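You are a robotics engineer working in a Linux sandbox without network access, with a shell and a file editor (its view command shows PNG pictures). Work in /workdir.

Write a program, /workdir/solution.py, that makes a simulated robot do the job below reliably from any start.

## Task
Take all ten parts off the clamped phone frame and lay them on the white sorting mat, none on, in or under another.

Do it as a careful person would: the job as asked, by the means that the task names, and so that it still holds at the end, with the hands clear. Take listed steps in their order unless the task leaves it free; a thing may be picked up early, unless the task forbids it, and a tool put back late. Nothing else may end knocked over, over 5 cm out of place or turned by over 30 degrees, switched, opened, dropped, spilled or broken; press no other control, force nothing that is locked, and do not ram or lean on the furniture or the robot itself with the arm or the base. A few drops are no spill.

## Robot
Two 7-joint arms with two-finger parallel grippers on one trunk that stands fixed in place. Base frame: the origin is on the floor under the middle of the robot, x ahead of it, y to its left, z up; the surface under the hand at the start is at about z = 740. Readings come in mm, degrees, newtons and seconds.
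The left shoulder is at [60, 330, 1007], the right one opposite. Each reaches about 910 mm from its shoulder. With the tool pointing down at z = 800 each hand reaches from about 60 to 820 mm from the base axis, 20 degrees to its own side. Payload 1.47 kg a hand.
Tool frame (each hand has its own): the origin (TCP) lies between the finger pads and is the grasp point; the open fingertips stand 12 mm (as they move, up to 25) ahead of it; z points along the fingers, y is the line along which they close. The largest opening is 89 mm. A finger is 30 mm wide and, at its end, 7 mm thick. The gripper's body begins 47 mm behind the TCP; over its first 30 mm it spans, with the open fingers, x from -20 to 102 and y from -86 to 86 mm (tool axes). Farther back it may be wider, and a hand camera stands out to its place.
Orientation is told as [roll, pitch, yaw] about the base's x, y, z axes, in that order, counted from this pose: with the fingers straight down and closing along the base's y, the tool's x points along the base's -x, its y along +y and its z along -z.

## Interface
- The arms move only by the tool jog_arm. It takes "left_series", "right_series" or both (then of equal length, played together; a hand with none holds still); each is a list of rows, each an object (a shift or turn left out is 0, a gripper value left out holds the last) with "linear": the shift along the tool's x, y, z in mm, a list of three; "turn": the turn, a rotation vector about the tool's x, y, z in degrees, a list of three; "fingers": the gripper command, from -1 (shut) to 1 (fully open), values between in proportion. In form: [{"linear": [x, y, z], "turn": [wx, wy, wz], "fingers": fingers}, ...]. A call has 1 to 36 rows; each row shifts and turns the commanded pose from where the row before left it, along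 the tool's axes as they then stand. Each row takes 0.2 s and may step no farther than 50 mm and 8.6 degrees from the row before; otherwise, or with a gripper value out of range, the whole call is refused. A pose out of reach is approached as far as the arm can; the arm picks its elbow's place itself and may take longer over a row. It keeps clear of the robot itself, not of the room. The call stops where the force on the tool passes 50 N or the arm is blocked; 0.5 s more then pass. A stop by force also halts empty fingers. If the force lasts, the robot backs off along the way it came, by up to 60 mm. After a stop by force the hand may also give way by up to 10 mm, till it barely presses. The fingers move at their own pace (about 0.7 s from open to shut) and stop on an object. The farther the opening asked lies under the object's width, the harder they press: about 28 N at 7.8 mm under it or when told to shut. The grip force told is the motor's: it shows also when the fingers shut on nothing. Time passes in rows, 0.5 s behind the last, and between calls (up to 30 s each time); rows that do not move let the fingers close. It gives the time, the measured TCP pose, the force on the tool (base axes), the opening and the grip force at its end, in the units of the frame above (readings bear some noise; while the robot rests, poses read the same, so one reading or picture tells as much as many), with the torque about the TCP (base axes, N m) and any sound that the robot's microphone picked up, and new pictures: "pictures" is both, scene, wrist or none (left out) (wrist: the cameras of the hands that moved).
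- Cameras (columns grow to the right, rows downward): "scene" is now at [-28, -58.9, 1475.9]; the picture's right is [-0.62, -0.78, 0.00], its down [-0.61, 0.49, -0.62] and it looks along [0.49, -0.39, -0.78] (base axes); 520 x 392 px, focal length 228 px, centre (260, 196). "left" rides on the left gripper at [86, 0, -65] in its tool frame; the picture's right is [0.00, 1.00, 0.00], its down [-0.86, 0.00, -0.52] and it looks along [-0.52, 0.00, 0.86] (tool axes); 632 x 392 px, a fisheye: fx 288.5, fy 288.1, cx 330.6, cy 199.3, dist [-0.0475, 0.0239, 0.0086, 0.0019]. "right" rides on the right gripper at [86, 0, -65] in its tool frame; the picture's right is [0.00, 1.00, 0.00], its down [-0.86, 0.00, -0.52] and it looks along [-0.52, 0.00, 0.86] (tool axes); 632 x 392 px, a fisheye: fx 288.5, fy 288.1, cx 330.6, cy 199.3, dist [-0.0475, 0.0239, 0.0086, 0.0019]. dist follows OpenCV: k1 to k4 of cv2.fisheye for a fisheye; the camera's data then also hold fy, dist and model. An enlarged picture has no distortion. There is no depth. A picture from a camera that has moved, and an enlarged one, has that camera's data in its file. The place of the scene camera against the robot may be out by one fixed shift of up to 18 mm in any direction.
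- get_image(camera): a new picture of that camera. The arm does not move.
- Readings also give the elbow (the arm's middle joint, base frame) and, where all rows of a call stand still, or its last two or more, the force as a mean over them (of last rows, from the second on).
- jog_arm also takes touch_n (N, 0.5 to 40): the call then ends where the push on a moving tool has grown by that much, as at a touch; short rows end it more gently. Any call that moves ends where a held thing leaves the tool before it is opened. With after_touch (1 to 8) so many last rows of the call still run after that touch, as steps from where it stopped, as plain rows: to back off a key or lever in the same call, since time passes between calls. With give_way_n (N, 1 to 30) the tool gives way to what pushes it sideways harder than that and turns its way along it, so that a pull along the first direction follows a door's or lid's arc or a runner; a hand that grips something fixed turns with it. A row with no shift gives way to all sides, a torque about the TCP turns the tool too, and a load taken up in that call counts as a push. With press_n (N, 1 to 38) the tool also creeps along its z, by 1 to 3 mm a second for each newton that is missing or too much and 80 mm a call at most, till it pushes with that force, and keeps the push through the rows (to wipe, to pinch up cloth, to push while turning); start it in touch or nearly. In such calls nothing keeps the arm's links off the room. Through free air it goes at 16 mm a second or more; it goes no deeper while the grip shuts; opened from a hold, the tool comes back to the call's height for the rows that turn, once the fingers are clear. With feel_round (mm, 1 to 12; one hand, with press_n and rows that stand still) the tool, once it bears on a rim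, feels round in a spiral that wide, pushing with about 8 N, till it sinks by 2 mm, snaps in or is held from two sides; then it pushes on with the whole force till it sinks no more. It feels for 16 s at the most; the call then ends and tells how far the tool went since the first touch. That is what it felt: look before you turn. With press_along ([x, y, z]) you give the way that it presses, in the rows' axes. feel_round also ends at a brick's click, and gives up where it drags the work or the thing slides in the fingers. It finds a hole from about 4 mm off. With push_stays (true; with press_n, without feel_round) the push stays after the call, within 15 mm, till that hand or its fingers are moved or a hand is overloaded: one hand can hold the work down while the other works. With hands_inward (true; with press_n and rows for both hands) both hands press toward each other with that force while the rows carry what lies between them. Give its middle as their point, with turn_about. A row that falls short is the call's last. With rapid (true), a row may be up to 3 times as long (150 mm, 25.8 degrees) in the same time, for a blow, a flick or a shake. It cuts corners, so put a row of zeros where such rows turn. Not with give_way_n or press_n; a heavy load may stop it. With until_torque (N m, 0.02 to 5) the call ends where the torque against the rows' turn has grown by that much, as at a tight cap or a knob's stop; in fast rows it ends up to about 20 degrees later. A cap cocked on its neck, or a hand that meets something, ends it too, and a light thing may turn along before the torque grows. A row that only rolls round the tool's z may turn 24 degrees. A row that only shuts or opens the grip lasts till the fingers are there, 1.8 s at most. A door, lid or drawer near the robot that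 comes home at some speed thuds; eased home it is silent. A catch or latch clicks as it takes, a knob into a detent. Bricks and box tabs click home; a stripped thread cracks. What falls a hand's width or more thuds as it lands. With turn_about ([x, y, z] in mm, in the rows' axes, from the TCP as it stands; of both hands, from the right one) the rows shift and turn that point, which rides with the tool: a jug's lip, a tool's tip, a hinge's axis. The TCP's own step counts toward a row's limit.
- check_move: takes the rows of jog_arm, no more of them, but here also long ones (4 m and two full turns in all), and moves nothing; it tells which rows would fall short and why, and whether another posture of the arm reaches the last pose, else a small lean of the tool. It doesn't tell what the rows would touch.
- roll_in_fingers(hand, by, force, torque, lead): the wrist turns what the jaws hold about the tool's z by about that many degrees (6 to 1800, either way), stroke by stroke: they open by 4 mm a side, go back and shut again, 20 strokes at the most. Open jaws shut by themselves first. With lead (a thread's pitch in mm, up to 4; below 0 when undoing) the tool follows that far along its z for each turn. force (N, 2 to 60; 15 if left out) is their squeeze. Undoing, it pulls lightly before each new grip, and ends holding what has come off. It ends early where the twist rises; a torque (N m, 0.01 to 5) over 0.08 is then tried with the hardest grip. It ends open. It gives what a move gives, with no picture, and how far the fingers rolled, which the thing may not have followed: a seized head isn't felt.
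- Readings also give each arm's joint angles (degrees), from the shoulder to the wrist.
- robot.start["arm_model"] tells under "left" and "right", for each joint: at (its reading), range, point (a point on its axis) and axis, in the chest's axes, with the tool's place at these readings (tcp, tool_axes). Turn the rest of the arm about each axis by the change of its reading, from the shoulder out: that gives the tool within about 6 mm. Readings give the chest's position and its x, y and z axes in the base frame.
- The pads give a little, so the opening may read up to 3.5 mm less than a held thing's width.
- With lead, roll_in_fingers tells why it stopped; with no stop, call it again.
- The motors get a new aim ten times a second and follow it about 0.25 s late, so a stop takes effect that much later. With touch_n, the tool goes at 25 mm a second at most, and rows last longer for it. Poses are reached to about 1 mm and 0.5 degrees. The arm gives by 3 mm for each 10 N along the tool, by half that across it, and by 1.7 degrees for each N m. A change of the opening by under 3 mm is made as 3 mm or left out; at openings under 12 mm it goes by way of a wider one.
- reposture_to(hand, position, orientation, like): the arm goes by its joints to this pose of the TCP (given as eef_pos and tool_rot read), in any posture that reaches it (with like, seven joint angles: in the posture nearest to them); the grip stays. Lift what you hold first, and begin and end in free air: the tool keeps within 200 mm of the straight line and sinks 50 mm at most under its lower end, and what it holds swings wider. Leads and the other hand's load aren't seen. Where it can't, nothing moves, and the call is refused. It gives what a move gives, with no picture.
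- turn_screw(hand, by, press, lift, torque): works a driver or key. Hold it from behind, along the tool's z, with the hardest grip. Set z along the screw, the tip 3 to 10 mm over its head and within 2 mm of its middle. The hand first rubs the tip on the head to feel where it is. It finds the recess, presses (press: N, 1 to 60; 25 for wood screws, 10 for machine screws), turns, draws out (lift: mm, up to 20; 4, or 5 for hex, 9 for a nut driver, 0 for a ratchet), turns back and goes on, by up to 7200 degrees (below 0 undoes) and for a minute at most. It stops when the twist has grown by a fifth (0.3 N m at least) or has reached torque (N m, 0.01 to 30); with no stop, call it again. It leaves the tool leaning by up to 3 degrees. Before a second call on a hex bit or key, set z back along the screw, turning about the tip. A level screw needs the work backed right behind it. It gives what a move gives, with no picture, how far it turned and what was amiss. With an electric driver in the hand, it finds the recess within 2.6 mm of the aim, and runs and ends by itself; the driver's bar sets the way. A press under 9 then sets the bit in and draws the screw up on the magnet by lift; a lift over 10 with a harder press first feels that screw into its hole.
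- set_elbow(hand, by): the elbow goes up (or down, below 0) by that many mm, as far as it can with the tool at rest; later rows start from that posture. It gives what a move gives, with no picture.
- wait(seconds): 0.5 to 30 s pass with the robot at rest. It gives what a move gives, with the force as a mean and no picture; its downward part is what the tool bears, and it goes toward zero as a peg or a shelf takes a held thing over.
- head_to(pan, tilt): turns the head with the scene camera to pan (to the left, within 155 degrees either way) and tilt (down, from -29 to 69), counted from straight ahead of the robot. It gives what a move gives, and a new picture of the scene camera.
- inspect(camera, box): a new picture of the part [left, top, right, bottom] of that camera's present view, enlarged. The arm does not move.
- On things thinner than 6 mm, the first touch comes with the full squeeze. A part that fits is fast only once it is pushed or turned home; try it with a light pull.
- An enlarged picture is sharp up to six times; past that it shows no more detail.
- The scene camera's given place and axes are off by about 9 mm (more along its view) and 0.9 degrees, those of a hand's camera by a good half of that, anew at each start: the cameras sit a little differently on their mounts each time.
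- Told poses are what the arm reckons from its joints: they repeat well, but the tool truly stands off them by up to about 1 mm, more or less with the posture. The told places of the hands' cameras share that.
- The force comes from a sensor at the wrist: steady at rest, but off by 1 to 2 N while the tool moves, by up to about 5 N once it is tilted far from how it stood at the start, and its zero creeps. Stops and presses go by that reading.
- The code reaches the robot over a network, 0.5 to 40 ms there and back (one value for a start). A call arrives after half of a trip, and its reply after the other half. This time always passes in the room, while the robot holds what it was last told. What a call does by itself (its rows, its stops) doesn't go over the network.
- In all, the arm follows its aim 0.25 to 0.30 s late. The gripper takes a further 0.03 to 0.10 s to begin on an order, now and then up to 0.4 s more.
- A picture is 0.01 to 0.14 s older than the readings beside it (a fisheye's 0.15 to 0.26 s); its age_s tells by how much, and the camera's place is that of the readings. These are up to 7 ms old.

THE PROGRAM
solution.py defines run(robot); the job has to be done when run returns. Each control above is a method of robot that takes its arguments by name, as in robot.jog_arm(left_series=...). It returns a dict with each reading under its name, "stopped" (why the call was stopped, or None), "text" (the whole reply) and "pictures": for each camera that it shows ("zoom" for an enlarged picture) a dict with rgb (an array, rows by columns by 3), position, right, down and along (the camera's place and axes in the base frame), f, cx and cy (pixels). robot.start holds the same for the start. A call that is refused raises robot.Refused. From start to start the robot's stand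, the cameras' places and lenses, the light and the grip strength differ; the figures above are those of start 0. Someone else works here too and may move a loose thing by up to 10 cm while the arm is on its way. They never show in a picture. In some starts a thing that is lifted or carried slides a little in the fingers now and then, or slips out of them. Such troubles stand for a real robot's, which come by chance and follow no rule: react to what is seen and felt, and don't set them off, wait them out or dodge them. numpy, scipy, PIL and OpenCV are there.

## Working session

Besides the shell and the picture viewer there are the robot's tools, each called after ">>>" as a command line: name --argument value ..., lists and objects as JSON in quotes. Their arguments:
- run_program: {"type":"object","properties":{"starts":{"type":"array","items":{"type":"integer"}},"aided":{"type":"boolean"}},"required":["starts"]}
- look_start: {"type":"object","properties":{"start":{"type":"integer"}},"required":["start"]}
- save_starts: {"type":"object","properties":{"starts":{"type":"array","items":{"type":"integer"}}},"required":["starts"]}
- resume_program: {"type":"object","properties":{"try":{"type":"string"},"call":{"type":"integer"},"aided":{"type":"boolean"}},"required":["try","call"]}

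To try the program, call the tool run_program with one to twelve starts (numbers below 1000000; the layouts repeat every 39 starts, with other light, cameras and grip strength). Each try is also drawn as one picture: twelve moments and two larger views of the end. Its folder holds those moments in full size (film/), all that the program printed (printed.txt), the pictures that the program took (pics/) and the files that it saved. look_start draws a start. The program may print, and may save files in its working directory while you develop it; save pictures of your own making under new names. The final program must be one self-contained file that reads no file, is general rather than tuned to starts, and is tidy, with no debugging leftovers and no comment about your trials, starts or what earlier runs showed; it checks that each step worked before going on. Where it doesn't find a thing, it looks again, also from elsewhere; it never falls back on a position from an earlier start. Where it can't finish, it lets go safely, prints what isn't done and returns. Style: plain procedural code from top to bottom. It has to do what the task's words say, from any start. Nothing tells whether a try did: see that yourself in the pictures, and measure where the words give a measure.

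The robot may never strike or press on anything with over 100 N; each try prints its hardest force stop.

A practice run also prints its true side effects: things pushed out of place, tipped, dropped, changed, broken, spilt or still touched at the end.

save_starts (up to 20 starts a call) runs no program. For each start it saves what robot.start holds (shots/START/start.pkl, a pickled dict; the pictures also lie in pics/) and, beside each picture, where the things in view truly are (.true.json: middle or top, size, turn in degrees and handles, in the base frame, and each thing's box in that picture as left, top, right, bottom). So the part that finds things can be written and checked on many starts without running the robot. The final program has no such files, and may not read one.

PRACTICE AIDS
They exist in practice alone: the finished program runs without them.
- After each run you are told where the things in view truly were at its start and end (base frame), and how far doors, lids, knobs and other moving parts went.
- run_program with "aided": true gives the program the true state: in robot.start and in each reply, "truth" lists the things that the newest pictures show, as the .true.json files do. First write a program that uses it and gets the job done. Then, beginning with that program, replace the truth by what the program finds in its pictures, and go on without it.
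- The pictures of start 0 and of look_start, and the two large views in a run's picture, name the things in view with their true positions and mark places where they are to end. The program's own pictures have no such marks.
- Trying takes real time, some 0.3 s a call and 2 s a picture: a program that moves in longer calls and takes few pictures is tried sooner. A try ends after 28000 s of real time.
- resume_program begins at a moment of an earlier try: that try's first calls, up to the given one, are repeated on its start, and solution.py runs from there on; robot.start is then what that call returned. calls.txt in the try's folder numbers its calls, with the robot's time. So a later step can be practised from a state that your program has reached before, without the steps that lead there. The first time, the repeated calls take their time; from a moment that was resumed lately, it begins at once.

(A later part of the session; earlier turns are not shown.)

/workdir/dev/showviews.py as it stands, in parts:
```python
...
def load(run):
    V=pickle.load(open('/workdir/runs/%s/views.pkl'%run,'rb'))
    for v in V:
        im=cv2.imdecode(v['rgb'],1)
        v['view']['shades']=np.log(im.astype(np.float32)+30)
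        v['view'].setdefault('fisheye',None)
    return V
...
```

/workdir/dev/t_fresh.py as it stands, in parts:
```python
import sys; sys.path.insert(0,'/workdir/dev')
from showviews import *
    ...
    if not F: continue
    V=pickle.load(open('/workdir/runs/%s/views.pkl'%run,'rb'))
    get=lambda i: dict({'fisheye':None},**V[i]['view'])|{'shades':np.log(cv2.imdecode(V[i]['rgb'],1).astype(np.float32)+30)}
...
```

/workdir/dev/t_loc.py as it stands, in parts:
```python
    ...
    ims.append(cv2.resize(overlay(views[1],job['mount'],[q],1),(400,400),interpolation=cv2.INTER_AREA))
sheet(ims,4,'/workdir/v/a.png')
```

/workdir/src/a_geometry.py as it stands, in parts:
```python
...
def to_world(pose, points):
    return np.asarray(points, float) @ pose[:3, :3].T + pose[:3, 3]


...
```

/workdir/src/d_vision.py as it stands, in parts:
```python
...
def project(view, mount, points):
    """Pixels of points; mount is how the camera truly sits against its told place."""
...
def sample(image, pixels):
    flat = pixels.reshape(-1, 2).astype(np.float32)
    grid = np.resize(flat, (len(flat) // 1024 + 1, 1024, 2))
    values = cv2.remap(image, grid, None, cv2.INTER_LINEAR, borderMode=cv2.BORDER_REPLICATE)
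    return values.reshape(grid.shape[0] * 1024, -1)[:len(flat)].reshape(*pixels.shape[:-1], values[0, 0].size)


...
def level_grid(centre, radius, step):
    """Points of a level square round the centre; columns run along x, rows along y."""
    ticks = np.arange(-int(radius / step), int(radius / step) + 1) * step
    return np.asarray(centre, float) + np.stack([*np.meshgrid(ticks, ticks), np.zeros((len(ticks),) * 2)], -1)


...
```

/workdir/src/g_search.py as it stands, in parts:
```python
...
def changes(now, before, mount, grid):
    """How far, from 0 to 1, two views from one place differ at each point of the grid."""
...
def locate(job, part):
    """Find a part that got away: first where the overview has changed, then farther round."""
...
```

```bash
cd /workdir; for s in 60 20; do echo == $s; grep -h "SLIP\|NOPLAN" runs/043_start$s/log.txt | sed -e 's/array//' -e 's/  */ /g' | cut -c1-90 | uniq -f1 -c | head -24; grep -h HELD runs/043_start$s/log.txt | awk '{print $3,$4}' | sort | uniq -c | tr '\n' ';' | sed 's/  */ /g'; echo; grep -h "take_hold.*False\|PLAN" runs/043_start$s/log.txt | wc -l; done
```

```text
== 60
      1  237 SLIP G large way [ 192. -110. 41.] []
      1  725 SLIP G vibra way [ 401. -109. 41.] []
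      1  1218 SLIP G vibra rise [ 6. -36. 46.] [([579., -47., 5.])]
      1  1663 SLIP G vibra rise [11. -5. 45.] []
      1  2287 SLIP G vibra rise [ 9. -36. 46.] [([579., -47., 5.])]
     28  2613 NOPLAN vibration motor
      1  3302 SLIP G small way [ 275. -110. 40.] [([ 298., -122., 3.])]
      1  3745 SLIP G vibra rise [97. 1. 45.] [([579., -47., 5.])]
      1  4442 SLIP G vibra rise [10. -5. 45.] [([579., -47., 5.])]
 5 E earpi; 5 E large; 5 E small; 4 E vibra; 5 F earpi; 5 F large; 5 F small; 5 F vibra; 5 G earpi; 5 G large; 5 G small; 5 G vibra;
39
== 20
      1  163 SLIP G vibra way [ 341. -111. 40.] [([326., -90., 2.])]
      1  241 SLIP E vibra ease [328. -92. 44.] [([323., -92., 2.])]
      1  921 SLIP G vibra rise [73. 4. 45.] [([323., -92., 2.])]
      1  1099 SLIP G vibra rise [ 63. -33. 45.] [([323., -92., 2.])]
      1  1438 SLIP G vibra rise [ 85. -19. 45.] [([323., -92., 2.])]
     34  2555 NOPLAN vibration motor
      1  3565 SLIP F earpi down [ 404. -111. 4.] [([ 404., -109., 2.])]
     10  3594 NOPLAN vibration motor
 5 E earpi; 5 E large; 5 E small; 5 F earpi; 5 F large; 5 F small; 1 F vibra; 5 G earpi; 5 G large; 5 G small; 1 G vibra;
51
```

```bash
cd /workdir
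n=$(grep -n "SLIP E vibra" runs/043_start20/log.txt | cut -d: -f1); tail -n +$n runs/043_start20/log.txt | grep "FIT\|STATE" | head -11 | sed -e 's/ up \[.*\] yaw/ yaw/' -e 's/:mat/:M/g' -e 's/:seat/:s/g' -e 's/  */ /g' | cut -c1-100;  n=$(grep -n "SLIP G vibra way" runs/043_start60/log.txt | cut -d: -f1); tail -n +$n runs/043_start60/log.txt | grep "FIT" | head -6 | sed -e 's/ up \[.*\] yaw/ yaw/' -e 's/  */ /g' | cut -c1-100
cat > dev/t_chg.py <<'E'
import sys; sys.path.insert(0,'/workdir/dev')
from env import *
run=sys.argv[1]; V=pickle.load(open('/workdir/runs/%s/views.pkl'%run,'rb'))
get=lambda i: dict({'fisheye':None},**V[i]['view'])|{'shades':np.log(cv2.imdecode(V[i]['rgb'],1).astype(np.float32)+30)}
a,b=int(sys.argv[2]),int(sys.argv[3]); job=V[b]['job']; P=job['frame']['pose']
g=to_world(P,level_grid([0,0,24],125,1.0))[60:190]
ims=[np.clip(np.exp(sample(get(i)['shades'],project(get(i),job['mount'],g)))-30,0,255)[...,::-1].astype('u1') for i in (a,b)]
ims.append(cv2.cvtColor((255*changes(get(b),get(a),job['mount'],g)).astype('u1'),8))
cv2.imwrite('/workdir/v/a.png',cv2.resize(np.hstack(ims),None,fx=1.6,fy=1.6))
E
python dev/t_chg.py 038_start60 48 51
```

```text
 261 FIT vibration motor score 0.30 merit 0.14+0.00 at [323. -92.3 1.9] yaw 61 v 21
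 273 FIT vibration motor score 0.20 merit 0.07+0.10 at [ 411.9 -104.3 3.6] yaw 76 v 24
 285 FIT vibration motor score 0.07 merit 0.13+0.01 at [ 22.8 -34.5 26.4] yaw -108 v 27
 297 FIT vibration motor score 0.07 merit 0.01+0.03 at [57.7 -7.5 26.7] yaw -93 v 30
 323 FIT vibration motor score 0.33 merit 0.14+0.00 at [323.2 -92.5 1.9] yaw -179 v 36
 333 FIT vibration motor score 0.20 merit 0.05+0.12 at [405.1 -99.4 3.2] yaw -179 v 39
 344 FIT vibration motor score 0.18 merit 0.01+0.00 at [406.1 81.5 6.8] yaw -173 v 42
 355 FIT vibration motor score 0.07 merit 0.04+0.09 at [76.7 -6.3 27. ] yaw -75 v 45
 366 FIT vibration motor score 0.06 merit 0.03+0.11 at [ 394.8 -111.7 3.7] yaw -30 v 48
 376 FIT vibration motor score 0.06 merit 0.04+0.12 at [74.5 3.4 25. ] yaw -127 v 51
 388 FIT vibration motor score 0.06 merit 0.13+0.00 at [323.1 -92.6 2.4] yaw 47 v 54
 748 FIT vibration motor score 0.22 merit 0.04+0.12 at [ 324.7 -109.6 6.9] yaw 64 v 40
 759 FIT vibration motor score 0.22 merit 0.02+0.12 at [ 353.7 -103.7 3.7] yaw -119 v 43
 770 FIT vibration motor score 0.16 merit 0.03+0.12 at [299.3 -65.4 4.7] yaw -7 v 46
 781 FIT vibration motor score 0.07 merit 0.16+0.04 at [15.1 -6.3 31.9] yaw -94 v 49
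 845 FIT vibration motor score 0.25 merit 0.15+0.01 at [15. -6.9 32.8] yaw -30 v 43
 857 FIT vibration motor score 0.24 merit 0.16+0.07 at [ 26.6 -12.1 30. ] yaw 5 v 46
```

View /workdir/v/a.png

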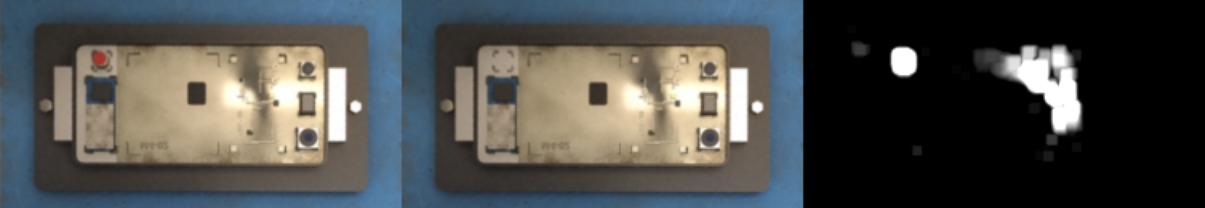

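```bash
cd /workdir && wc -l src/*.py && cat src/g_search.py
```

```text
   69 src/a_geometry.py
  108 src/b_shapes.py
  165 src/c_motion.py
  163 src/d_vision.py
  237 src/e_plan.py
  171 src/f_survey.py
  220 src/g_search.py
  194 src/h_work.py
 1327 total


# ---------------------------------------------------------------- finding a part that got away

BOX_TURNS = Rotation.create_group("O").as_matrix()
OCTANTS = np.array(list(product((-1, 1), repeat=3)))


def changes(now, before, mount, grid):
    """How far, from 0 to 1, two views from one place differ at each point of the grid."""
    pixels = [project(view, mount, grid) for view in (now, before)]
    shown = in_picture(now, pixels[0]) & in_picture(before, pixels[1])
    new, old = sample(now["shades"], pixels[0]), sample(before["shades"], pixels[1])
    new -= np.median((new - old)[shown], axis=0) if shown.any() else 0
    differs = np.maximum(new - cv2.dilate(old, np.ones((3, 3))), cv2.erode(old, np.ones((3, 3))) - new).max(2)
    differs = cv2.GaussianBlur(differs.clip(0, 0.2) * shown, (0, 0), 1.5)
    return cv2.dilate(((differs - 0.02) / 0.06).clip(0, 1), np.ones((5, 5)))


def unexplained_edges(job, part, view, grid):
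    """The view's edge field without the edges of the other parts whose places are known."""
    eye = (view["camera"] @ job["mount"])[:3, 3]
    step = grid[0, 1, 0] - grid[0, 0, 0]
    known = np.zeros((*grid.shape[:2], 2), np.float32)
    others = other_parts(job, part)
    for other in others:
        points = to_world(other["pose"], other["points"])
        rays = np.stack([points, points + other["directions"] @ other["pose"][:3, :3].T]) - eye
        cells = (eye + rays * (grid[0, 0, 2] - eye[2]) / rays[..., 2:] - grid[0, 0])[..., :2] / step
        starts, ends = cells[:, ~hidden(others, eye, points)]
        for cell, doubled in zip(starts.round().astype(int), 2 * np.radians(heading((ends - starts).T) + 90)):
            cv2.circle(known, cell.tolist(), round(1.2 / step), (np.cos(doubled), np.sin(doubled)), -1)
    field = edge_field(view, job["mount"], grid)
    return field - known * np.sum(field * known, axis=2, keepdims=True).clip(0)


def remember(job, part):
    """Note where the part surely lay, and how the bench looked then."""
    part.update(was=middle_of(part), before=job["overview"], missed=[])


def likely_places(job, part, pairs):
    """Where the part's outline shows in pairs of a new and an old view, above all where they differ or it lay."""
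    upright = dict(part, pose=make_pose(np.eye(3), -part["box"].mean(0)))
    found = []
    for (now, before), height in product(pairs, (8, 28)):
        grid = level_grid([*now["aim"][:2], job["bench"]["pose"][2, 3] + height], 180, 1.0)
        near = np.linalg.norm((grid - part["was"])[..., :2], axis=2) < np.linalg.norm(part["box"][1]) + 2
        weight = np.maximum(changes(now, before, job["mount"], grid), 0.2 + 0.6 * near)
        weight /= 1 + np.sum((grid - middle_of(part)) ** 2, axis=2) / 250 ** 2
        weight *= np.linalg.norm((grid - job["shoulder"])[..., :2], axis=2) > 220
        field = unexplained_edges(job, part, now, grid) * weight[..., None].astype(np.float32)
        eye = (now["camera"] @ job["mount"])[:3, 3]
        found += [{"score": score, "pose": make_pose(spin(yaw), place), "sight": (place - eye) / (place - eye)[2]}
                  for score, place, yaw in match_from_above(field, grid, [upright], np.zeros(3), -99)]
    places = []
    for place in sorted(found, key=lambda place: -place["score"]):
        offsets = [other["pose"][:3, 3] - place["pose"][:3, 3] for other in places]
        if all(np.linalg.norm(offset - offset[2] * place["sight"]) > 7 for offset in offsets):
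            places.append(place)
    return places


def edge_agreement(part, axes, middles, fields, grid, stride):
    """For many poses of the part, by how much its edges agree better than chance with the fields seen from each eye."""
    own = (part["points"] - part["box"].mean(0))[::stride].astype(np.float32)
    visible = np.array([~hidden([dict(part, pose=np.eye(4))], corner * [500, 500, 1000], part["points"][::stride])
                        for corner in OCTANTS])
    turned = axes.transpose(0, 2, 1).astype(np.float32)
    offsets, directions = own @ turned, part["directions"][::stride].astype(np.float32) @ turned
    total = 0.0
    for eye, field in fields:
        rays = offsets + (middles - eye)[:, None].astype(np.float32)
        slant = rays[..., :2] / rays[..., 2:]
        found = sample(field, (slant * np.float32(grid[0, 0, 2] - eye[2]) + np.float32(eye - grid[0, 0])[:2]) / 0.4)
        x, y = np.moveaxis(directions[..., :2] - slant * directions[..., 2:], -1, 0)
        length = np.sqrt(x * x + y * y) + 1e-6
        agreement = (found[..., 0] * (y * y - x * x) - found[..., 1] * 2 * x * y) / length - 0.25 * length
        total += np.sum(agreement * visible[((eye - middles)[:, None] @ axes > 0)[:, 0] @ [4, 2, 1]], axis=1)
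    return total / len(own) / len(fields)


def fit_part(job, part, views, place):
    """The part's best pose near a place, and its merit; bred from many poses that rest on what is there."""
    things, hull = surroundings(job, part), hull_points(part)
    radius = np.linalg.norm(hull, axis=1).max()
    grid = level_grid(place["pose"][:3, 3], radius + 35, 0.4)
    heights = cv2.erode(height_map(things, grid), np.ones((5, 5)))
    fields = [((view["camera"] @ job["mount"])[:3, 3], unexplained_edges(job, part, view, grid)) for view in views]

    def merits(axes, middles, blur, stride):
        blurred = [(eye, cv2.GaussianBlur(field, (0, 0), blur / 0.4)) for eye, field in fields]
        blurred = [(eye, field / (np.linalg.norm(field, axis=2, keepdims=True) + 0.3)) for eye, field in blurred]
        gap = middles[:, 2] - resting_heights(hull, axes, middles, heights, grid)
        tilt = np.sort(np.abs(axes[:, 2]))[:, 1]
        return edge_agreement(part, axes, middles, blurred, grid, stride) - 0.03 * (np.abs(gap) - 1).clip(0) - 0.03 * tilt

    random = np.random.default_rng(part["tries"])
    lying = BOX_TURNS[np.abs(BOX_TURNS[:, 2]) @ np.ptp(part["box"], axis=0) < 14]
    count, degrees = 20000, 57 / radius
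    tilts = random.normal(size=(count, 3)) * [1, 1, 0] * random.choice([0, 0, 5, 18], (count, 1))
    yaws = np.outer(random.normal(size=count) * 2.5 * degrees, UP)
    axes = turn(tilts) @ turn(yaws) @ place["pose"][:3, :3] @ lying[random.integers(len(lying), size=count)]
    middles = place["pose"][:3, 3] + random.normal(size=(count, 3)) * [2, 2, 0]
    for _ in range(2):
        middles += np.outer(resting_heights(hull, axes, middles, heights, grid) - middles[:, 2], place["sight"])
    brood = 1
    for blur, keep in ((1.2, 300), (1.0, 150), (0.8, 80), (0.6, 40), (0.4, 20), (0.3, 8)):
        score = merits(axes, middles, blur, len(part["points"]) // 90 + 1)
        best = np.arange(0, len(score), brood) + score.reshape(-1, brood).argmax(1)
        brood = 40
        best = np.repeat(best[np.argsort(-score[best])[:keep]], brood)
        jitter = random.normal(size=(len(best), 6)) * blur * np.tile(np.linspace(0, 1, brood), keep)[:, None]
        axes, middles = turn(jitter[:, 3:] * degrees) @ axes[best], middles[best] + jitter[:, :3]
    poses = []
    for turned, middle in zip(axes[::brood], middles[::brood]):
        guess = dict(part, pose=make_pose(turned, middle - turned @ part["box"].mean(0)))
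        poses.append(fit_edges(views, job["mount"], [guess], things, [1, 1, 1, *[degrees] * 3], (4, 3, 2))[0] @ guess["pose"])
    poses = np.array(poses)
    score = merits(poses[:, :3, :3], (poses @ [*part["box"].mean(0), 1])[:, :3], 0.3, 1)
    return poses[score.argmax()], score.max()


def set_at_rest(job, part):
    """Put a part that was just found into its seat, or flat on what it lies on, if it is that near to either."""
    level = dict(part, pose=resting_pose(part))
    grid = level_grid(middle_of(part), 70, 0.5)
    height = resting_heights(hull_points(part), level["pose"][None, :3, :3], middle_of(part)[None],
                             height_map(surroundings(job, part), grid), grid)[0]
    level["pose"] = shifted(level["pose"], (height - middle_of(part)[2]) * UP)
    seated = dict(part, pose=job["frame"]["pose"] @ make_pose(np.eye(3), PARTS[part["name"]][0]))
    part["place"] = "loose"
    for option, place in ((level, "loose"), (seated, "seat")):
        apart = np.linalg.norm((outline_of(part)[:, None] - outline_of(option)) * [0.5, 0.5, 1], axis=2)
        if apart.min(1).max() < 0.8:
            part.update(pose=option["pose"], place=place)


def lies_well(job, part):
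    """Whether the part lies on the mat itself, well inside it and apart from the others."""
    points = to_local(job["mat"]["pose"], to_world(part["pose"], np.vstack([part["corners"], part["points"]])))
    gap, border = sample(room_on_mat(job, part), points[:, :2] + job["mat"]["box"][1, :2]).min(0)
    tilt = np.sort(np.abs(part["pose"][2, :3]))[1]
    return gap > 3 and border > 6 and points[:, 2].min() < 1.5 and (tilt < 0.2 or part["blocks"][0]["corner"] > 0)


def look_closely(job, point, radius, first_yaw):
    views = []
    for yaw in (0, 85, 170):
        hover_over(job, point, 90, first_yaw + yaw)
        views.append(look(job, point, radius))
    return views


def credit(job, part):
    """What speaks for the part lying as it is noted: a change in the overview there, and no empty grip there so far."""
    middle = middle_of(part)
    grid = level_grid(middle, 80, 1.0)
    cells = (to_world(part["pose"], part["points"]) - grid[0, 0])[:, :2]
    changed = max(sample(changes(now, before, job["mount"], grid), cells).mean()
                  for now, before in zip(job["overview"], part["before"]))
    elsewhere = np.linalg.norm(middle - part["was"]) > np.linalg.norm(part["box"][1])
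    return 0.12 * changed * elsewhere - 0.04 * sum(np.linalg.norm(middle - empty) < 5 for empty in part["missed"])


def locate(job, part):
    """Find a part that got away: first where the overview has changed, then farther round."""
    radius = np.linalg.norm(part["box"][1]) + 40
    last = middle_of(part) * [1, 1, 0] + job["bench"]["pose"][2, 3] * UP
    best = None, 0.0
    for wider, enough in ((False, 0.17), (True, 0.1)):
        pairs = zip(job["overview"], part["before"])
        if wider:
            around = [last + spin(angle) @ outward(job, last) * 130 for angle in (0, 110, -110)]
            pairs = [*zip(job["overview"], job["first overview"]), *((view, view) for view in look_over(job, around))]
        for place in likely_places(job, part, pairs)[:8 if wider else 4]:
            views = look_closely(job, place["pose"][:3, 3], radius, 75 + 20 * ((part["tries"] + wider) % 3))
            pose, merit = fit_part(job, part, views, place)
            best = max(best, (pose, merit + credit(job, dict(part, pose=pose))), key=lambda fit: fit[1])
            if best[1] > 0.23:
                break
        if best[1] > enough:
            part["pose"] = best[0]
            set_at_rest(job, part)
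            return True
    return False


def take_first_overview(job):
    """Picture the mat and the frame, and note by how much the frame seems displaced from up there."""
    job["first overview"] = job["overview"] = look_over(job, job["lookouts"])
    job["skew"] = refit(job, job["overview"][1], frame_group(job), [], 6)[0]


def take_overview(job):
    """Picture the mat and the frame again, and follow them if they have been moved."""
    job["overview"] = mat_view, frame_view = look_over(job, job["lookouts"])
    mat_support = fit_edges([mat_view], job["mount"], [job["mat"]], [job["frame"]], 2 * ON_BENCH, (6, 4, 3, 2))[2]
    motion, support = refit(job, frame_view, moved(frame_group(job), job["skew"]), [], 6)
    if support > 0.25 and mat_support > 0.15:
        shift_frame(job, np.linalg.inv(job["skew"]) @ motion @ job["skew"])
    elif find_frame(job) and find_mat(job):
        take_first_overview(job)


def check_parts(job):
    """Look over the bench, make sure of the parts on the mat, and find those that are not where they should be."""
    take_overview(job)
    for part in job["parts"]:
        if part["place"] == "mat" or part["place"] == "loose" and lies_well(job, part):
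            motion, _, support = fit_edges(job["overview"][:1], job["mount"], [part], [], [3, 3, 0, 0, 0, 5], (8, 5, 3, 2))
            part.update(pose=motion @ part["pose"], place="lost" if support < 0.25 else "mat")
        if part["place"] in ("seat", "mat"):
            remember(job, part)
    for part in sorted(job["parts"], key=lambda part: -len(part["points"])):
        if part["place"] == "lost" and part["tries"] < MOST_TRIES:
            part["tries"] += 0 if locate(job, part) else 4
    for part in job["parts"]:
        if part["place"] in ("mat", "loose"):
            part["place"] = "mat" if lies_well(job, part) else "loose"
```

```bash
cd /workdir && cat src/h_work.py
```

```text
# ---------------------------------------------------------------- moving one part

def holding(job):
    return job["reading"]["right_grip_force"] > 3 and job["opening"] > 1


def aim_at(job, part, grip):
    """Hover before the part and correct its place from a picture; tells whether it lies as expected."""
    travel(job, above_things(job, backed(part["pose"] @ grip["hold"], 30)), grip["width"] + 20)
    view = look(job, middle_of(part), 70)
    group = frame_group(job) if part["place"] == "seat" else [part]
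    others = [other for other in other_parts(job, part) if other["place"] == "loose"]
    motion, support = refit(job, view, group, others, 2.5)
    if support < 0.2:
        return False
    if part["place"] == "seat":
        shift_frame(job, motion)
    else:
        part["pose"] = motion @ part["pose"]
    return True


def lower_fingers(job, part, grip):
    """Lower the open fingers round the part; tells whether they got far enough down."""
    tool = part["pose"] @ grip["hold"]
    set_opening(job, grip["width"] + 2 * grip["slack"])
    if settle(job, backed(tool, grip["overlap"] + 3), 0.15 + 0.1 * grip["slack"]):
        return False
    job["idle force"] = job["reading"]["right_force"][2]
    extension = (tip_length(grip["width"]) - tip_length(job["opening"])) * grip["bears"]
    for _ in range(3):
        short = to_local(job["tool"], tool[:3, 3])[2] + extension
        touched = move(job, backed(job["command"], -short - 1.5 * grip["bears"]), 1.0, touch_n=1.5)
        short = to_local(job["tool"], tool[:3, 3])[2] + extension
        if short < (0.8 if touched else 0.4):
            break
    return short < grip["overlap"] - 1


def take_hold(job, part, grip):
    """Shut the fingers and ease the part up; if they pinch something fixed along with it, grip again a little higher."""
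    for _ in range(4):
        set_opening(job, 0)
        if job["opening"] < grip["width"] - 4:
            return False
        grip["hold"] = np.linalg.inv(part["pose"]) @ job["tool"]
        start, bearing = job["tool"], max(job["reading"]["right_force"][2] - job["idle force"], 0)
        move(job, shifted(job["command"], 7 * UP), 1.5, touch_n=min(bearing + 3.5, 20))
        if job["reading"]["right_force"][2] > job["idle force"] - 2:
            return abs(job["opening"] - grip["width"] + 1) < 3
        set_opening(job, job["opening"] + 2 * grip["slack"])
        job["command"] = job["tool"]
        move(job, shifted(start, 0.8 * UP))
    return False


def carry(job, part, grip):
    """Bring the held part over its spot and set it down; gives False if it got away.

    The squeeze is eased first, since jaws that are told to shut would fling a part that slips.
    """
    set_opening(job, job["opening"] - 2)
    goal = grip["spot"] @ grip["hold"]
    height = 40 + 0.05 * np.ptp(part["box"], axis=0).max()
    rise = max(job["bench"]["pose"][2, 3] + height - outline_of(part)[:, 2].min(), 12)
    for pose, step in ((shifted(part["pose"] @ grip["hold"], rise * UP), 6), (shifted(goal, height * UP), 16),
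                       (shifted(goal, 14 * UP), 8)):
        move(job, pose, step, level=True)
        if not holding(job):
            return False
    if not move(job, shifted(goal, 3 * UP), 2.5, touch_n=2.5):
        move(job, shifted(goal, -3 * UP), 1.2, touch_n=2)
    return holding(job)


def transfer(job, part, grip):
    """Try to move the part to its spot. It is then noted as on the mat, or as lost and to be looked for."""
    part["tries"] += 1
    if not aim_at(job, part, grip):
        part["failed"].append(grip["kind"])
        part["place"] = "seat" if part["place"] == "seat" else "lost"
        return
    part["place"] = "lost"
    if not (lower_fingers(job, part, grip) and take_hold(job, part, grip)):
        part["failed"].append(grip["kind"])
        part["missed"].append(middle_of(part))
        set_opening(job, max(job["opening"], grip["width"]) + 2 * grip["slack"])
        return
    remember(job, part)
    done = carry(job, part, grip)
    part["pose"] = job["tool"] @ np.linalg.inv(grip["hold"])
    if done:
        part.update(pose=resting_pose(part), place="mat")
        part["pose"][2, 3] += job["mat"]["pose"][2, 3] - outline_of(part)[:, 2].min()
    set_opening(job, max(grip["width"] + 7, 14))


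def slide_clear(job, part):
    """Slide a part that the fingers can't get round into the open, pressing lightly on its top."""
    part["tries"] += 2
    slide = plan_slide(job, part)
    if slide:
        remember(job, part)
        part["failed"].append(slide["kind"])
        travel(job, above_things(job, slide["tool"]), 0)
        if not settle(job, backed(slide["tool"], 5), 1) and move(job, backed(job["command"], -9), 1.0, touch_n=1.5):
            move(job, shifted(job["command"], slide["shift"]), 3, press_n=3)
            job["command"] = job["tool"]
        part["place"] = "lost"


def next_transfer(job, waiting):
    """The next part to move, with its grip: the first free one that is easy to take, or else the easiest."""
    for load in range(len(PARTS)):
        plans = []
        for part in waiting:
            if sum(lies_on(other, part) for other in other_parts(job, part)) == load:
                grip = plan_transfer(job, part)
                if grip and grip["merit"] > 2:
                    return part, grip
                plans += [(part, grip)] if grip else []
        if plans:
            return max(plans, key=lambda plan: plan[1]["merit"])
    return None


def start_job(robot):
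    lens = make_view(robot.start["pictures"]["right"])
    job = {"robot": robot, "lens": lens, "mount": np.eye(4), "calibrated": False,
           "shoulder": np.add(robot.start["chest position"], robot.start["arm_model"]["right"]["point"][0])}
    note_reply(job, robot.start)
    job["command"] = job["tool"]
    job["camera_on_tool"] = np.linalg.inv(job["tool"]) @ lens["camera"]
    level = make_pose(np.eye(3), BENCH_Z * UP)
    for name, blocks, spacing in (("bench", BENCH, 500), ("board", BOARD, 5), ("mat", MAT, 5), ("frame", FRAME, 2.5),
                                  ("brackets", bracket_blocks(), 5)):
        job[name] = make_thing(name, blocks, spacing, level)
    job["parts"] = [dict(make_thing(name, blocks, 1.5, shifted(level, seat)), place="seat", tries=0, failed=[])
                    for name, (seat, blocks) in PARTS.items()]
    return job


def survey(job):
    """Find the board, the frame and the mat, and learn how the hand camera sits; tells whether all that worked."""
    swing_left_arm_aside(job)
    if not find_board(job):
        return False
    shift_frame(job, job["board"]["pose"] @ np.linalg.inv(job["frame"]["pose"]))
    if not (any(find_frame(job) and calibrate(job, height) for height in (100, 130, 85)) and find_mat(job)):
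        return False
    centre_camera_on_fingers(job)
    take_first_overview(job)
    for part in job["parts"]:
        remember(job, part)
    return True


def sort_parts(job):
    """Move part after part and check the result each time, till nothing more can be done."""
    while True:
        waiting = [part for part in job["parts"] if part["place"] != "mat" and part["tries"] < MOST_TRIES]
        if not waiting:
            return
        plan = next_transfer(job, [part for part in waiting if part["place"] != "lost"])
        if plan:
            transfer(job, *plan)
        elif waiting[0]["place"] != "lost":
            slide_clear(job, waiting[0])
        check_parts(job)


def let_go_safely(job):
    """Lower whatever the hand holds till it touches, let go of it, and lift the hand clear."""
    job["command"] = job["tool"]
    if holding(job):
        move(job, shifted(job["tool"], (job["bench"]["pose"][2, 3] - job["tool"][2, 3]) * UP), 3, touch_n=2)
        set_opening(job, job["opening"] + 8)
    move(job, above_things(job, job["command"]), 12)


def run(robot):
    job = start_job(robot)
    try:
        if survey(job):
            sort_parts(job)
        else:
            print("The work board, the phone frame or the mat was not found.")
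    except robot.Refused as refusal:
        print("The robot refused a step:", refusal)
        let_go_safely(job)
    left = [part["name"] for part in job["parts"] if part["place"] != "mat"]
    print("Not laid on the mat: " + ", ".join(left) if left else "All ten parts lie apart on the mat.")
```

```bash
cd /workdir && cat src/a_geometry.py src/b_shapes.py src/c_motion.py
```

```text
"""Take the ten parts off the clamped phone frame and lay them apart on the white mat."""
from contextlib import suppress
from itertools import product

import cv2
import numpy as np
from scipy.ndimage import minimum_filter1d
from scipy.optimize import least_squares
from scipy.spatial.transform import Rotation

BENCH_Z = 740.0
UP = np.array([0.0, 0.0, 1.0])
TOOL_DOWN = np.diag([-1.0, 1.0, -1.0])
FULL_OPENING = 88.9
FINGER_THICKNESS = 7.2
TIP_ROUNDING = 2.0
MOST_TRIES = 12


# ---------------------------------------------------------------- poses

def turn(vector):
    """Rotation matrices from rotation vectors in degrees."""
    return Rotation.from_rotvec(np.asarray(vector, float), degrees=True).as_matrix()


def turn_vector(matrix):
    return Rotation.from_matrix(matrix).as_rotvec(degrees=True)


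def spin(angle):
    return turn([0.0, 0.0, angle])


def unit(vector):
    return vector / np.maximum(np.linalg.norm(vector, axis=-1, keepdims=True), 1e-9)


def make_pose(axes, origin):
    pose = np.eye(4)
    pose[:3, :3] = axes
    pose[:3, 3] = origin
    return pose


def shifted(pose, shift):
    return make_pose(pose[:3, :3], pose[:3, 3] + shift)


def nudge(change, pivot):
    """The motion that turns about the pivot by change[3:] and shifts by change[:3]."""
    axes = turn(change[3:])
    return make_pose(axes, pivot - axes @ pivot + change[:3])


def to_world(pose, points):
    return np.asarray(points, float) @ pose[:3, :3].T + pose[:3, 3]


def to_local(pose, points):
    return (np.asarray(points, float) - pose[:3, 3]) @ pose[:3, :3]


def heading(vector):
    return np.degrees(np.arctan2(vector[1], vector[0]))


def wrap(angle):
    return (angle + 180.0) % 360.0 - 180.0


# ---------------------------------------------------------------- what the things look like

def block(x0, x1, y0, y1, z0, z1, corner=0.0):
    """An upright prism with rounded corners; with no height it is a printed mark."""
    angles = np.radians(np.add.outer([0, 90, 180, 270], np.linspace(0, 90, 4)))
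    hubs = np.array([[x1, y1], [x0, y1], [x0, y0], [x1, y0]]) - corner * np.array([[1, 1], [-1, 1], [-1, -1], [1, -1]])
    outline = (hubs[:, None] + corner * np.stack([np.cos(angles), np.sin(angles)], -1)).reshape(-1, 2)
    outline = outline[np.linalg.norm(outline - np.roll(outline, -1, 0), axis=1) > 1e-3]
    sides = unit(np.roll(outline, -1, 0) - outline) @ [[0, -1, 0], [1, 0, 0]]
    top, bottom = (np.c_[outline, np.full(len(outline), z)] for z in (z1, z0))
    return {"top": top, "bottom": bottom, "solid": z1 > z0, "corner": corner,
            "box": np.array([[x0, y0, z0], [x1, y1, z1]], float), "normals": np.vstack([UP, -UP, sides]),
            "offsets": np.r_[z1, -z0, np.sum(sides * top, axis=1)]}


def disc(x, y, radius, z0, z1):
    return block(x - radius, x + radius, y - radius, y + radius, z0, z1, radius)


def edge_samples(blocks, spacing):
    """Points on the edges of the blocks, and the edges' directions there."""
    points, directions = [], []
    for piece in blocks:
        top, bottom = piece["top"], piece["bottom"]
        edges = list(zip(top, np.roll(top, -1, 0)))
        if piece["solid"]:
            edges += zip(bottom, np.roll(bottom, -1, 0))
            edges += zip(bottom, top) if not piece["corner"] else []
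        travelled = 0.0
        for a, b in edges:
            length = np.linalg.norm(b - a)
            count = int((travelled + length) / spacing + 0.5) - int(travelled / spacing + 0.5)
            travelled += length
            points += [a + (b - a) * (k + 0.5) / count for k in range(count)]
            directions += [(b - a) / length] * count
    return np.array(points), np.array(directions)


def make_thing(name, blocks, spacing, pose):
    points, directions = edge_samples(blocks, spacing)
    corners = np.vstack([piece[level] for piece in blocks if piece["solid"] or len(blocks) == 1
                         for level in ("top", "bottom")])
    return {"name": name, "blocks": blocks, "points": points, "directions": directions, "pose": pose,
            "corners": corners, "box": np.array([corners.min(0), corners.max(0)])}


def outline_of(thing):
    return to_world(thing["pose"], thing["corners"])


def middle_of(thing):
    return to_world(thing["pose"], thing["box"].mean(0))


# Each part, from the top down: its seat in the frame (along, across, underside above the bench) and its blocks.
PARTS = {
    "loudspeaker": ((-62, 16, 25.8), [block(-8.5, 8.5, -14, 14, 0, 4.8), block(-5.8, 5.8, -10.2, 10.2, 5.1, 5.1)]),
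    "ribbon connector": ((-11, -7, 25.8), [
        block(-55.5, -44.5, -5.5, 5.5, 0, 3), block(44.5, 55.5, -5.5, 5.5, 0, 3), block(-44.5, 44.5, -5, 5, 2, 2.7)]),
    "antenna cover": ((36, 17, 25.8), [
        block(-16, 16, -13, 13, 0, 4), block(-13.9, -12, -7.8, 8.9, 4.1, 4.1), block(-12, 2.2, 7, 8.9, 4.1, 4.1),
        block(2.2, 4.1, -0.9, 8.9, 4.1, 4.1), block(4.1, 12.9, -0.9, 1, 4.1, 4.1)]),
    "battery": ((-17, 0, 21.6), [
        block(-28, 28, -31, 31, 0, 5), block(22.4, 27.5, -29.7, 29.7, 5.4, 5.4),
        block(-23.8, 2.9, -26.2, -14.1, 5.6, 5.6)]),
    "main board": ((36, 0, 22.8), [
        block(-17, 17, -30, 30, 0, 1.2), block(-16.5, 16.5, -28.5, -13.8, 1.2, 3),
        block(-16.5, 16.5, 3, 28.8, 1.2, 3), block(-2.5, 8.5, -12.5, -1.5, 1.2, 3)]),
    "charging board": ((-62, 7, 22.8), [
        block(-9, 9, -23, 23, 0, 1.2), block(-8.6, 8.6, -6, 22, 1.2, 3), block(-4.5, 6.5, -19.5, -8.5, 1.2, 3)]),
    "vibration motor": ((-62, -27, 21.6), [disc(0, 0, 5, 0, 4.2), disc(0, 0, 4, 4.3, 4.3)]),
    "large camera": ((67, 22, 21.6), [
        block(-6.5, 6.5, -6.5, 6.5, 0, 6), disc(0, 0, 5.4, 6, 7.7), disc(0, 0, 2.6, 8, 8)]),
    "small camera": ((67, -21, 21.6), [
        block(-4.5, 4.5, -4.5, 4.5, 0, 4.5), disc(0, 0, 3.7, 4.5, 6.1), disc(0, 0, 1.9, 6.4, 6.4)]),
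    "earpiece": ((67, 0, 21.6), [block(-4.5, 4.5, -6.5, 6.5, 0, 4.5), block(-3.2, 3.2, -4.8, 4.8, 4.7, 4.7)]),
}
# The clamp's base, the frame's floor and its four rims, the clamp's jaws and their screws.
FRAME = [block(-108, 108, -54, 54, 6, 16, 6), block(-79, 79, -39, 39, 16, 21.6, 8),
         block(-76, 76, 37, 39, 21.6, 24), block(-76, 76, -39, -37, 21.6, 24),
         block(77, 79, -36, 36, 21.6, 24), block(-79, -77, -36, 36, 21.6, 24),
         block(80.3, 91.4, -23, 23, 16, 23), block(-91.4, -80.3, -23, 23, 16, 23),
         disc(97, 0, 4, 16, 20.2), disc(-97, 0, 4, 16, 20.2)]
BOARD = [block(-135, 135, -85, 85, 0, 6, 10)]
BENCH = [block(-900, 900, -900, 900, -20, 0)]
MAT = [block(-135, 135, -130, 130, 0, 0, 10)]


def bracket_blocks():
    """The low brackets at the corners of the seats in the frame's floor."""
    blocks = []
    for (x, y, z), pieces in PARTS.values():
        half = pieces[0]["box"][1, :2]
        arm = np.clip(0.3 * half.min(), 2.5, 8.0)
        for way in ([1, 1], [1, -1], [-1, 1], [-1, -1]) if z < 24 else ():
            for inward in ([arm, -0.5], [-0.5, arm]):
                low, high = np.sort([x, y] + np.array([half - inward, half + 1.3]) * way, axis=0)
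                blocks.append(block(low[0], high[0], low[1], high[1], 21.6, z + 1.1))
    return blocks


def finger_blocks(opening):
    """The two fingers and their knuckles, in the tool's frame."""
    tip = tip_length(opening)
    return [block(-15, 15, *sorted([way * opening / 2, way * (opening / 2 + thickness)]), -50, tip - back)
            for way in (-1, 1) for thickness, back in ((7.2, 0), (15, 15), (45, 30))]


# ---------------------------------------------------------------- moving the arm

def read_tool(reading, hand="right"):
    axes = Rotation.from_euler("xyz", reading[hand + "_tool_rot"], degrees=True).as_matrix()
    return make_pose(axes @ TOOL_DOWN, reading[hand + "_eef_pos"])


def tip_length(opening):
    """How far the fingertips stand ahead of the TCP; they swing on 55 mm links."""
    return np.sqrt(55.0 ** 2 - (opening / 2 - 9.0) ** 2) - 29.7


def finger_command(opening):
    return -1.0 if opening <= 0 else float(min((opening + 0.3) / (FULL_OPENING / 2) - 1, 1.0))


def tool_axes(yaw, lean):
    """Tool axes from a yaw and a lean, which is a level rotation vector."""
    return turn(lean) @ spin(yaw) @ TOOL_DOWN


def yaw_and_lean(axes):
    pointing = axes[:, 2]
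    lean = unit(np.cross(-UP, pointing)) * np.degrees(np.arccos(np.clip(-pointing[2], -1, 1)))
    return heading((turn(-lean) @ axes @ TOOL_DOWN)[:, 0]), lean


def outward(job, point):
    """The level direction from the right shoulder to a point."""
    return unit((np.asarray(point, float) - job["shoulder"]) * [1, 1, 0])


def arm_strain(job, axes, origins):
    """0 where the right arm holds these tool poses at ease, rising to 1 at its limits."""
    pointing = axes[:, 2]
    hub = np.atleast_2d(origins) - 247.0 * pointing - job["shoulder"]
    offset = unit(hub - np.outer(hub @ pointing, pointing))
    wrist = hub - 76.0 * offset
    span = np.linalg.norm(wrist, axis=1)
    along = unit(wrist)
    rise = unit(UP - along[:, 2:] * along)
    near = np.clip((span ** 2 + 297.7 ** 2 - 351.2 ** 2) / (2 * span), -297.7, 297.7)
    elbow = along * near[:, None] + rise * np.sqrt(297.7 ** 2 - near ** 2)[:, None]
    forearm = unit(wrist - elbow)
    bend = np.degrees(np.arctan2(np.sum(forearm * offset, axis=1), forearm @ pointing)) + 12.7
    roll = np.degrees(np.arccos(np.clip(offset @ axes[:, 0], -1, 1)))
    return np.maximum.reduce([(span - 615.0) / 26.0, (230.0 - span) / 60.0, (40.0 - bend) / 22.0,
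                              (roll - 105.0) / 35.0, np.zeros(len(span))])


def note_reply(job, reply):
    job["reading"] = reply
    job["tool"] = read_tool(reply)
    job["opening"] = reply["right_width"]


def path_to(job, goal, step, level=False):
    """Poses from the commanded one to the goal, turning the way that the wrist has room for.

    With level, the lean turns along with the hand, so that what it holds stays level.
    """
    start = job["command"]
    yaw, lean = yaw_and_lean(start[:3, :3])
    goal_yaw, goal_lean = yaw_and_lean(goal[:3, :3])
    swing = wrap(heading(outward(job, goal[:3, 3])) - heading(outward(job, start[:3, 3])))
    wrist = job["reading"]["right_joint angles"][6] + swing
    change = wrap(goal_yaw - yaw)
    if abs(change) > 25:
        change = min((change - 360, change, change + 360), key=lambda way: abs(wrist - way))
    shift, tilt = goal[:3, 3] - start[:3, 3], spin(-change * level) @ goal_lean - lean
    count = int(max(np.linalg.norm(shift) / step, np.hypot(change, np.linalg.norm(tilt)) / 7.0)) + 1
    return [make_pose(tool_axes(yaw + change * s, spin(change * level * s) @ (lean + tilt * s)), start[:3, 3] + shift * s)
            for s in np.arange(1, count + 1) / count]


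def follow(job, path, opening=None, **options):
    """Jog the right hand through the poses; tells why it stopped early, or None."""
    for first in range(0, len(path), 36):
        poses, rows = [job["command"]], []
        for goal in path[first:first + 36]:
            linear = np.round(to_local(poses[-1], goal[:3, 3]), 1)
            angles = np.round(turn_vector(poses[-1][:3, :3].T @ goal[:3, :3]), 1)
            rows.append({"linear": linear.tolist(), "turn": angles.tolist()})
            poses.append(poses[-1] @ make_pose(turn(angles), linear))
        if opening is not None:
            rows[0]["fingers"] = finger_command(opening)
        reply = job["robot"].jog_arm(right_series=rows, **options)
        note_reply(job, reply)
        stopped = reply["stopped"] or ("out of reach" if "out of reach" in reply["text"] else None)
        miss = job["tool"][:3, 3] - poses[-1][:3, 3]
        twist = turn_vector(job["tool"][:3, :3] @ poses[-1][:3, :3].T)
        if stopped or np.linalg.norm(miss) > 6 or np.linalg.norm(twist) > 3:
            job["command"] = job["tool"]
        elif np.linalg.norm(reply["right_force"]) > 2:
            job["command"] = poses[-1]
        else:
            job["command"] = make_pose(turn(0.3 * twist) @ poses[-1][:3, :3], poses[-1][:3, 3] + 0.3 * miss)
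        if stopped:
            return stopped
    return None


def move(job, goal, step=40.0, level=False, **options):
    return follow(job, path_to(job, goal, step, level), **options)


def set_opening(job, opening):
    note_reply(job, job["robot"].jog_arm(right_series=[{"fingers": finger_command(opening)}]))


def backed(tool, distance):
    return shifted(tool, -distance * tool[:3, 2])


def above_things(job, tool):
    """The pose drawn back along the fingers till it clears everything on the bench."""
    return backed(tool, max(job["bench"]["pose"][2, 3] + 80 - tool[2, 3], 0) / -tool[2, 2])


def unwind_shoulder(job):
    """Swap to the arm's mirrored posture, in which the first joint is half a turn farther from its stop."""
    reading = job["reading"]
    like = wrap(np.multiply(reading["right_joint angles"], [1, -1, 1, 1, 1, 1, 1]) + [180, 0, 180, 0, 0, 0, 0])
    with suppress(job["robot"].Refused):
        note_reply(job, job["robot"].reposture_to(hand="right", position=reading["right_eef_pos"],
                                                  orientation=reading["right_tool_rot"], like=like.tolist()))
        job["command"] = job["tool"]


def travel(job, goal, opening):
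    """Take the empty hand to the goal through free air, and let it come to rest in an easy posture."""
    clear = above_things(job, job["command"])
    if clear[2, 3] > job["command"][2, 3] + 3:
        move(job, clear, 12)
    move(job, goal, opening=opening)
    if abs(job["reading"]["right_joint angles"][0]) > 135 and job["tool"][2, 3] > BENCH_Z + 150:
        unwind_shoulder(job)
    if job["reading"]["right_elbow"][2] < job["shoulder"][2] + 20:
        note_reply(job, job["robot"].set_elbow(hand="right", by=200))
    note_reply(job, job["robot"].wait(seconds=0.6))


def settle(job, goal, tolerance):
    """Go to the goal, and take out what the readings show of a sideways miss."""
    stopped = move(job, goal, 10, touch_n=6)
    for _ in range(4):
        miss = to_local(job["tool"], goal[:3, 3])
        if stopped or abs(miss[1]) < tolerance and abs(miss[0]) < 0.8:
            break
        stopped = move(job, shifted(job["command"], 0.8 * job["tool"][:3, :3] @ miss))
    return stopped


def swing_left_arm_aside(job):
    """Turn the left arm about its shoulder, out of the right arm's way."""
    tool = read_tool(job["reading"], "left")
    shoulder = job["shoulder"] * [1, -1, 1]
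    angle = 25 - heading(tool[:3, 3] - shoulder)
    if angle > 1:
        count = int(angle / 4) + 1
        stride = np.linalg.inv(tool) @ nudge([0, 0, 0, 0, 0, angle / count], shoulder) @ tool
        row = {"linear": stride[:3, 3].tolist(), "turn": turn_vector(stride[:3, :3]).tolist()}
        job["robot"].jog_arm(left_series=[row] * count)
```

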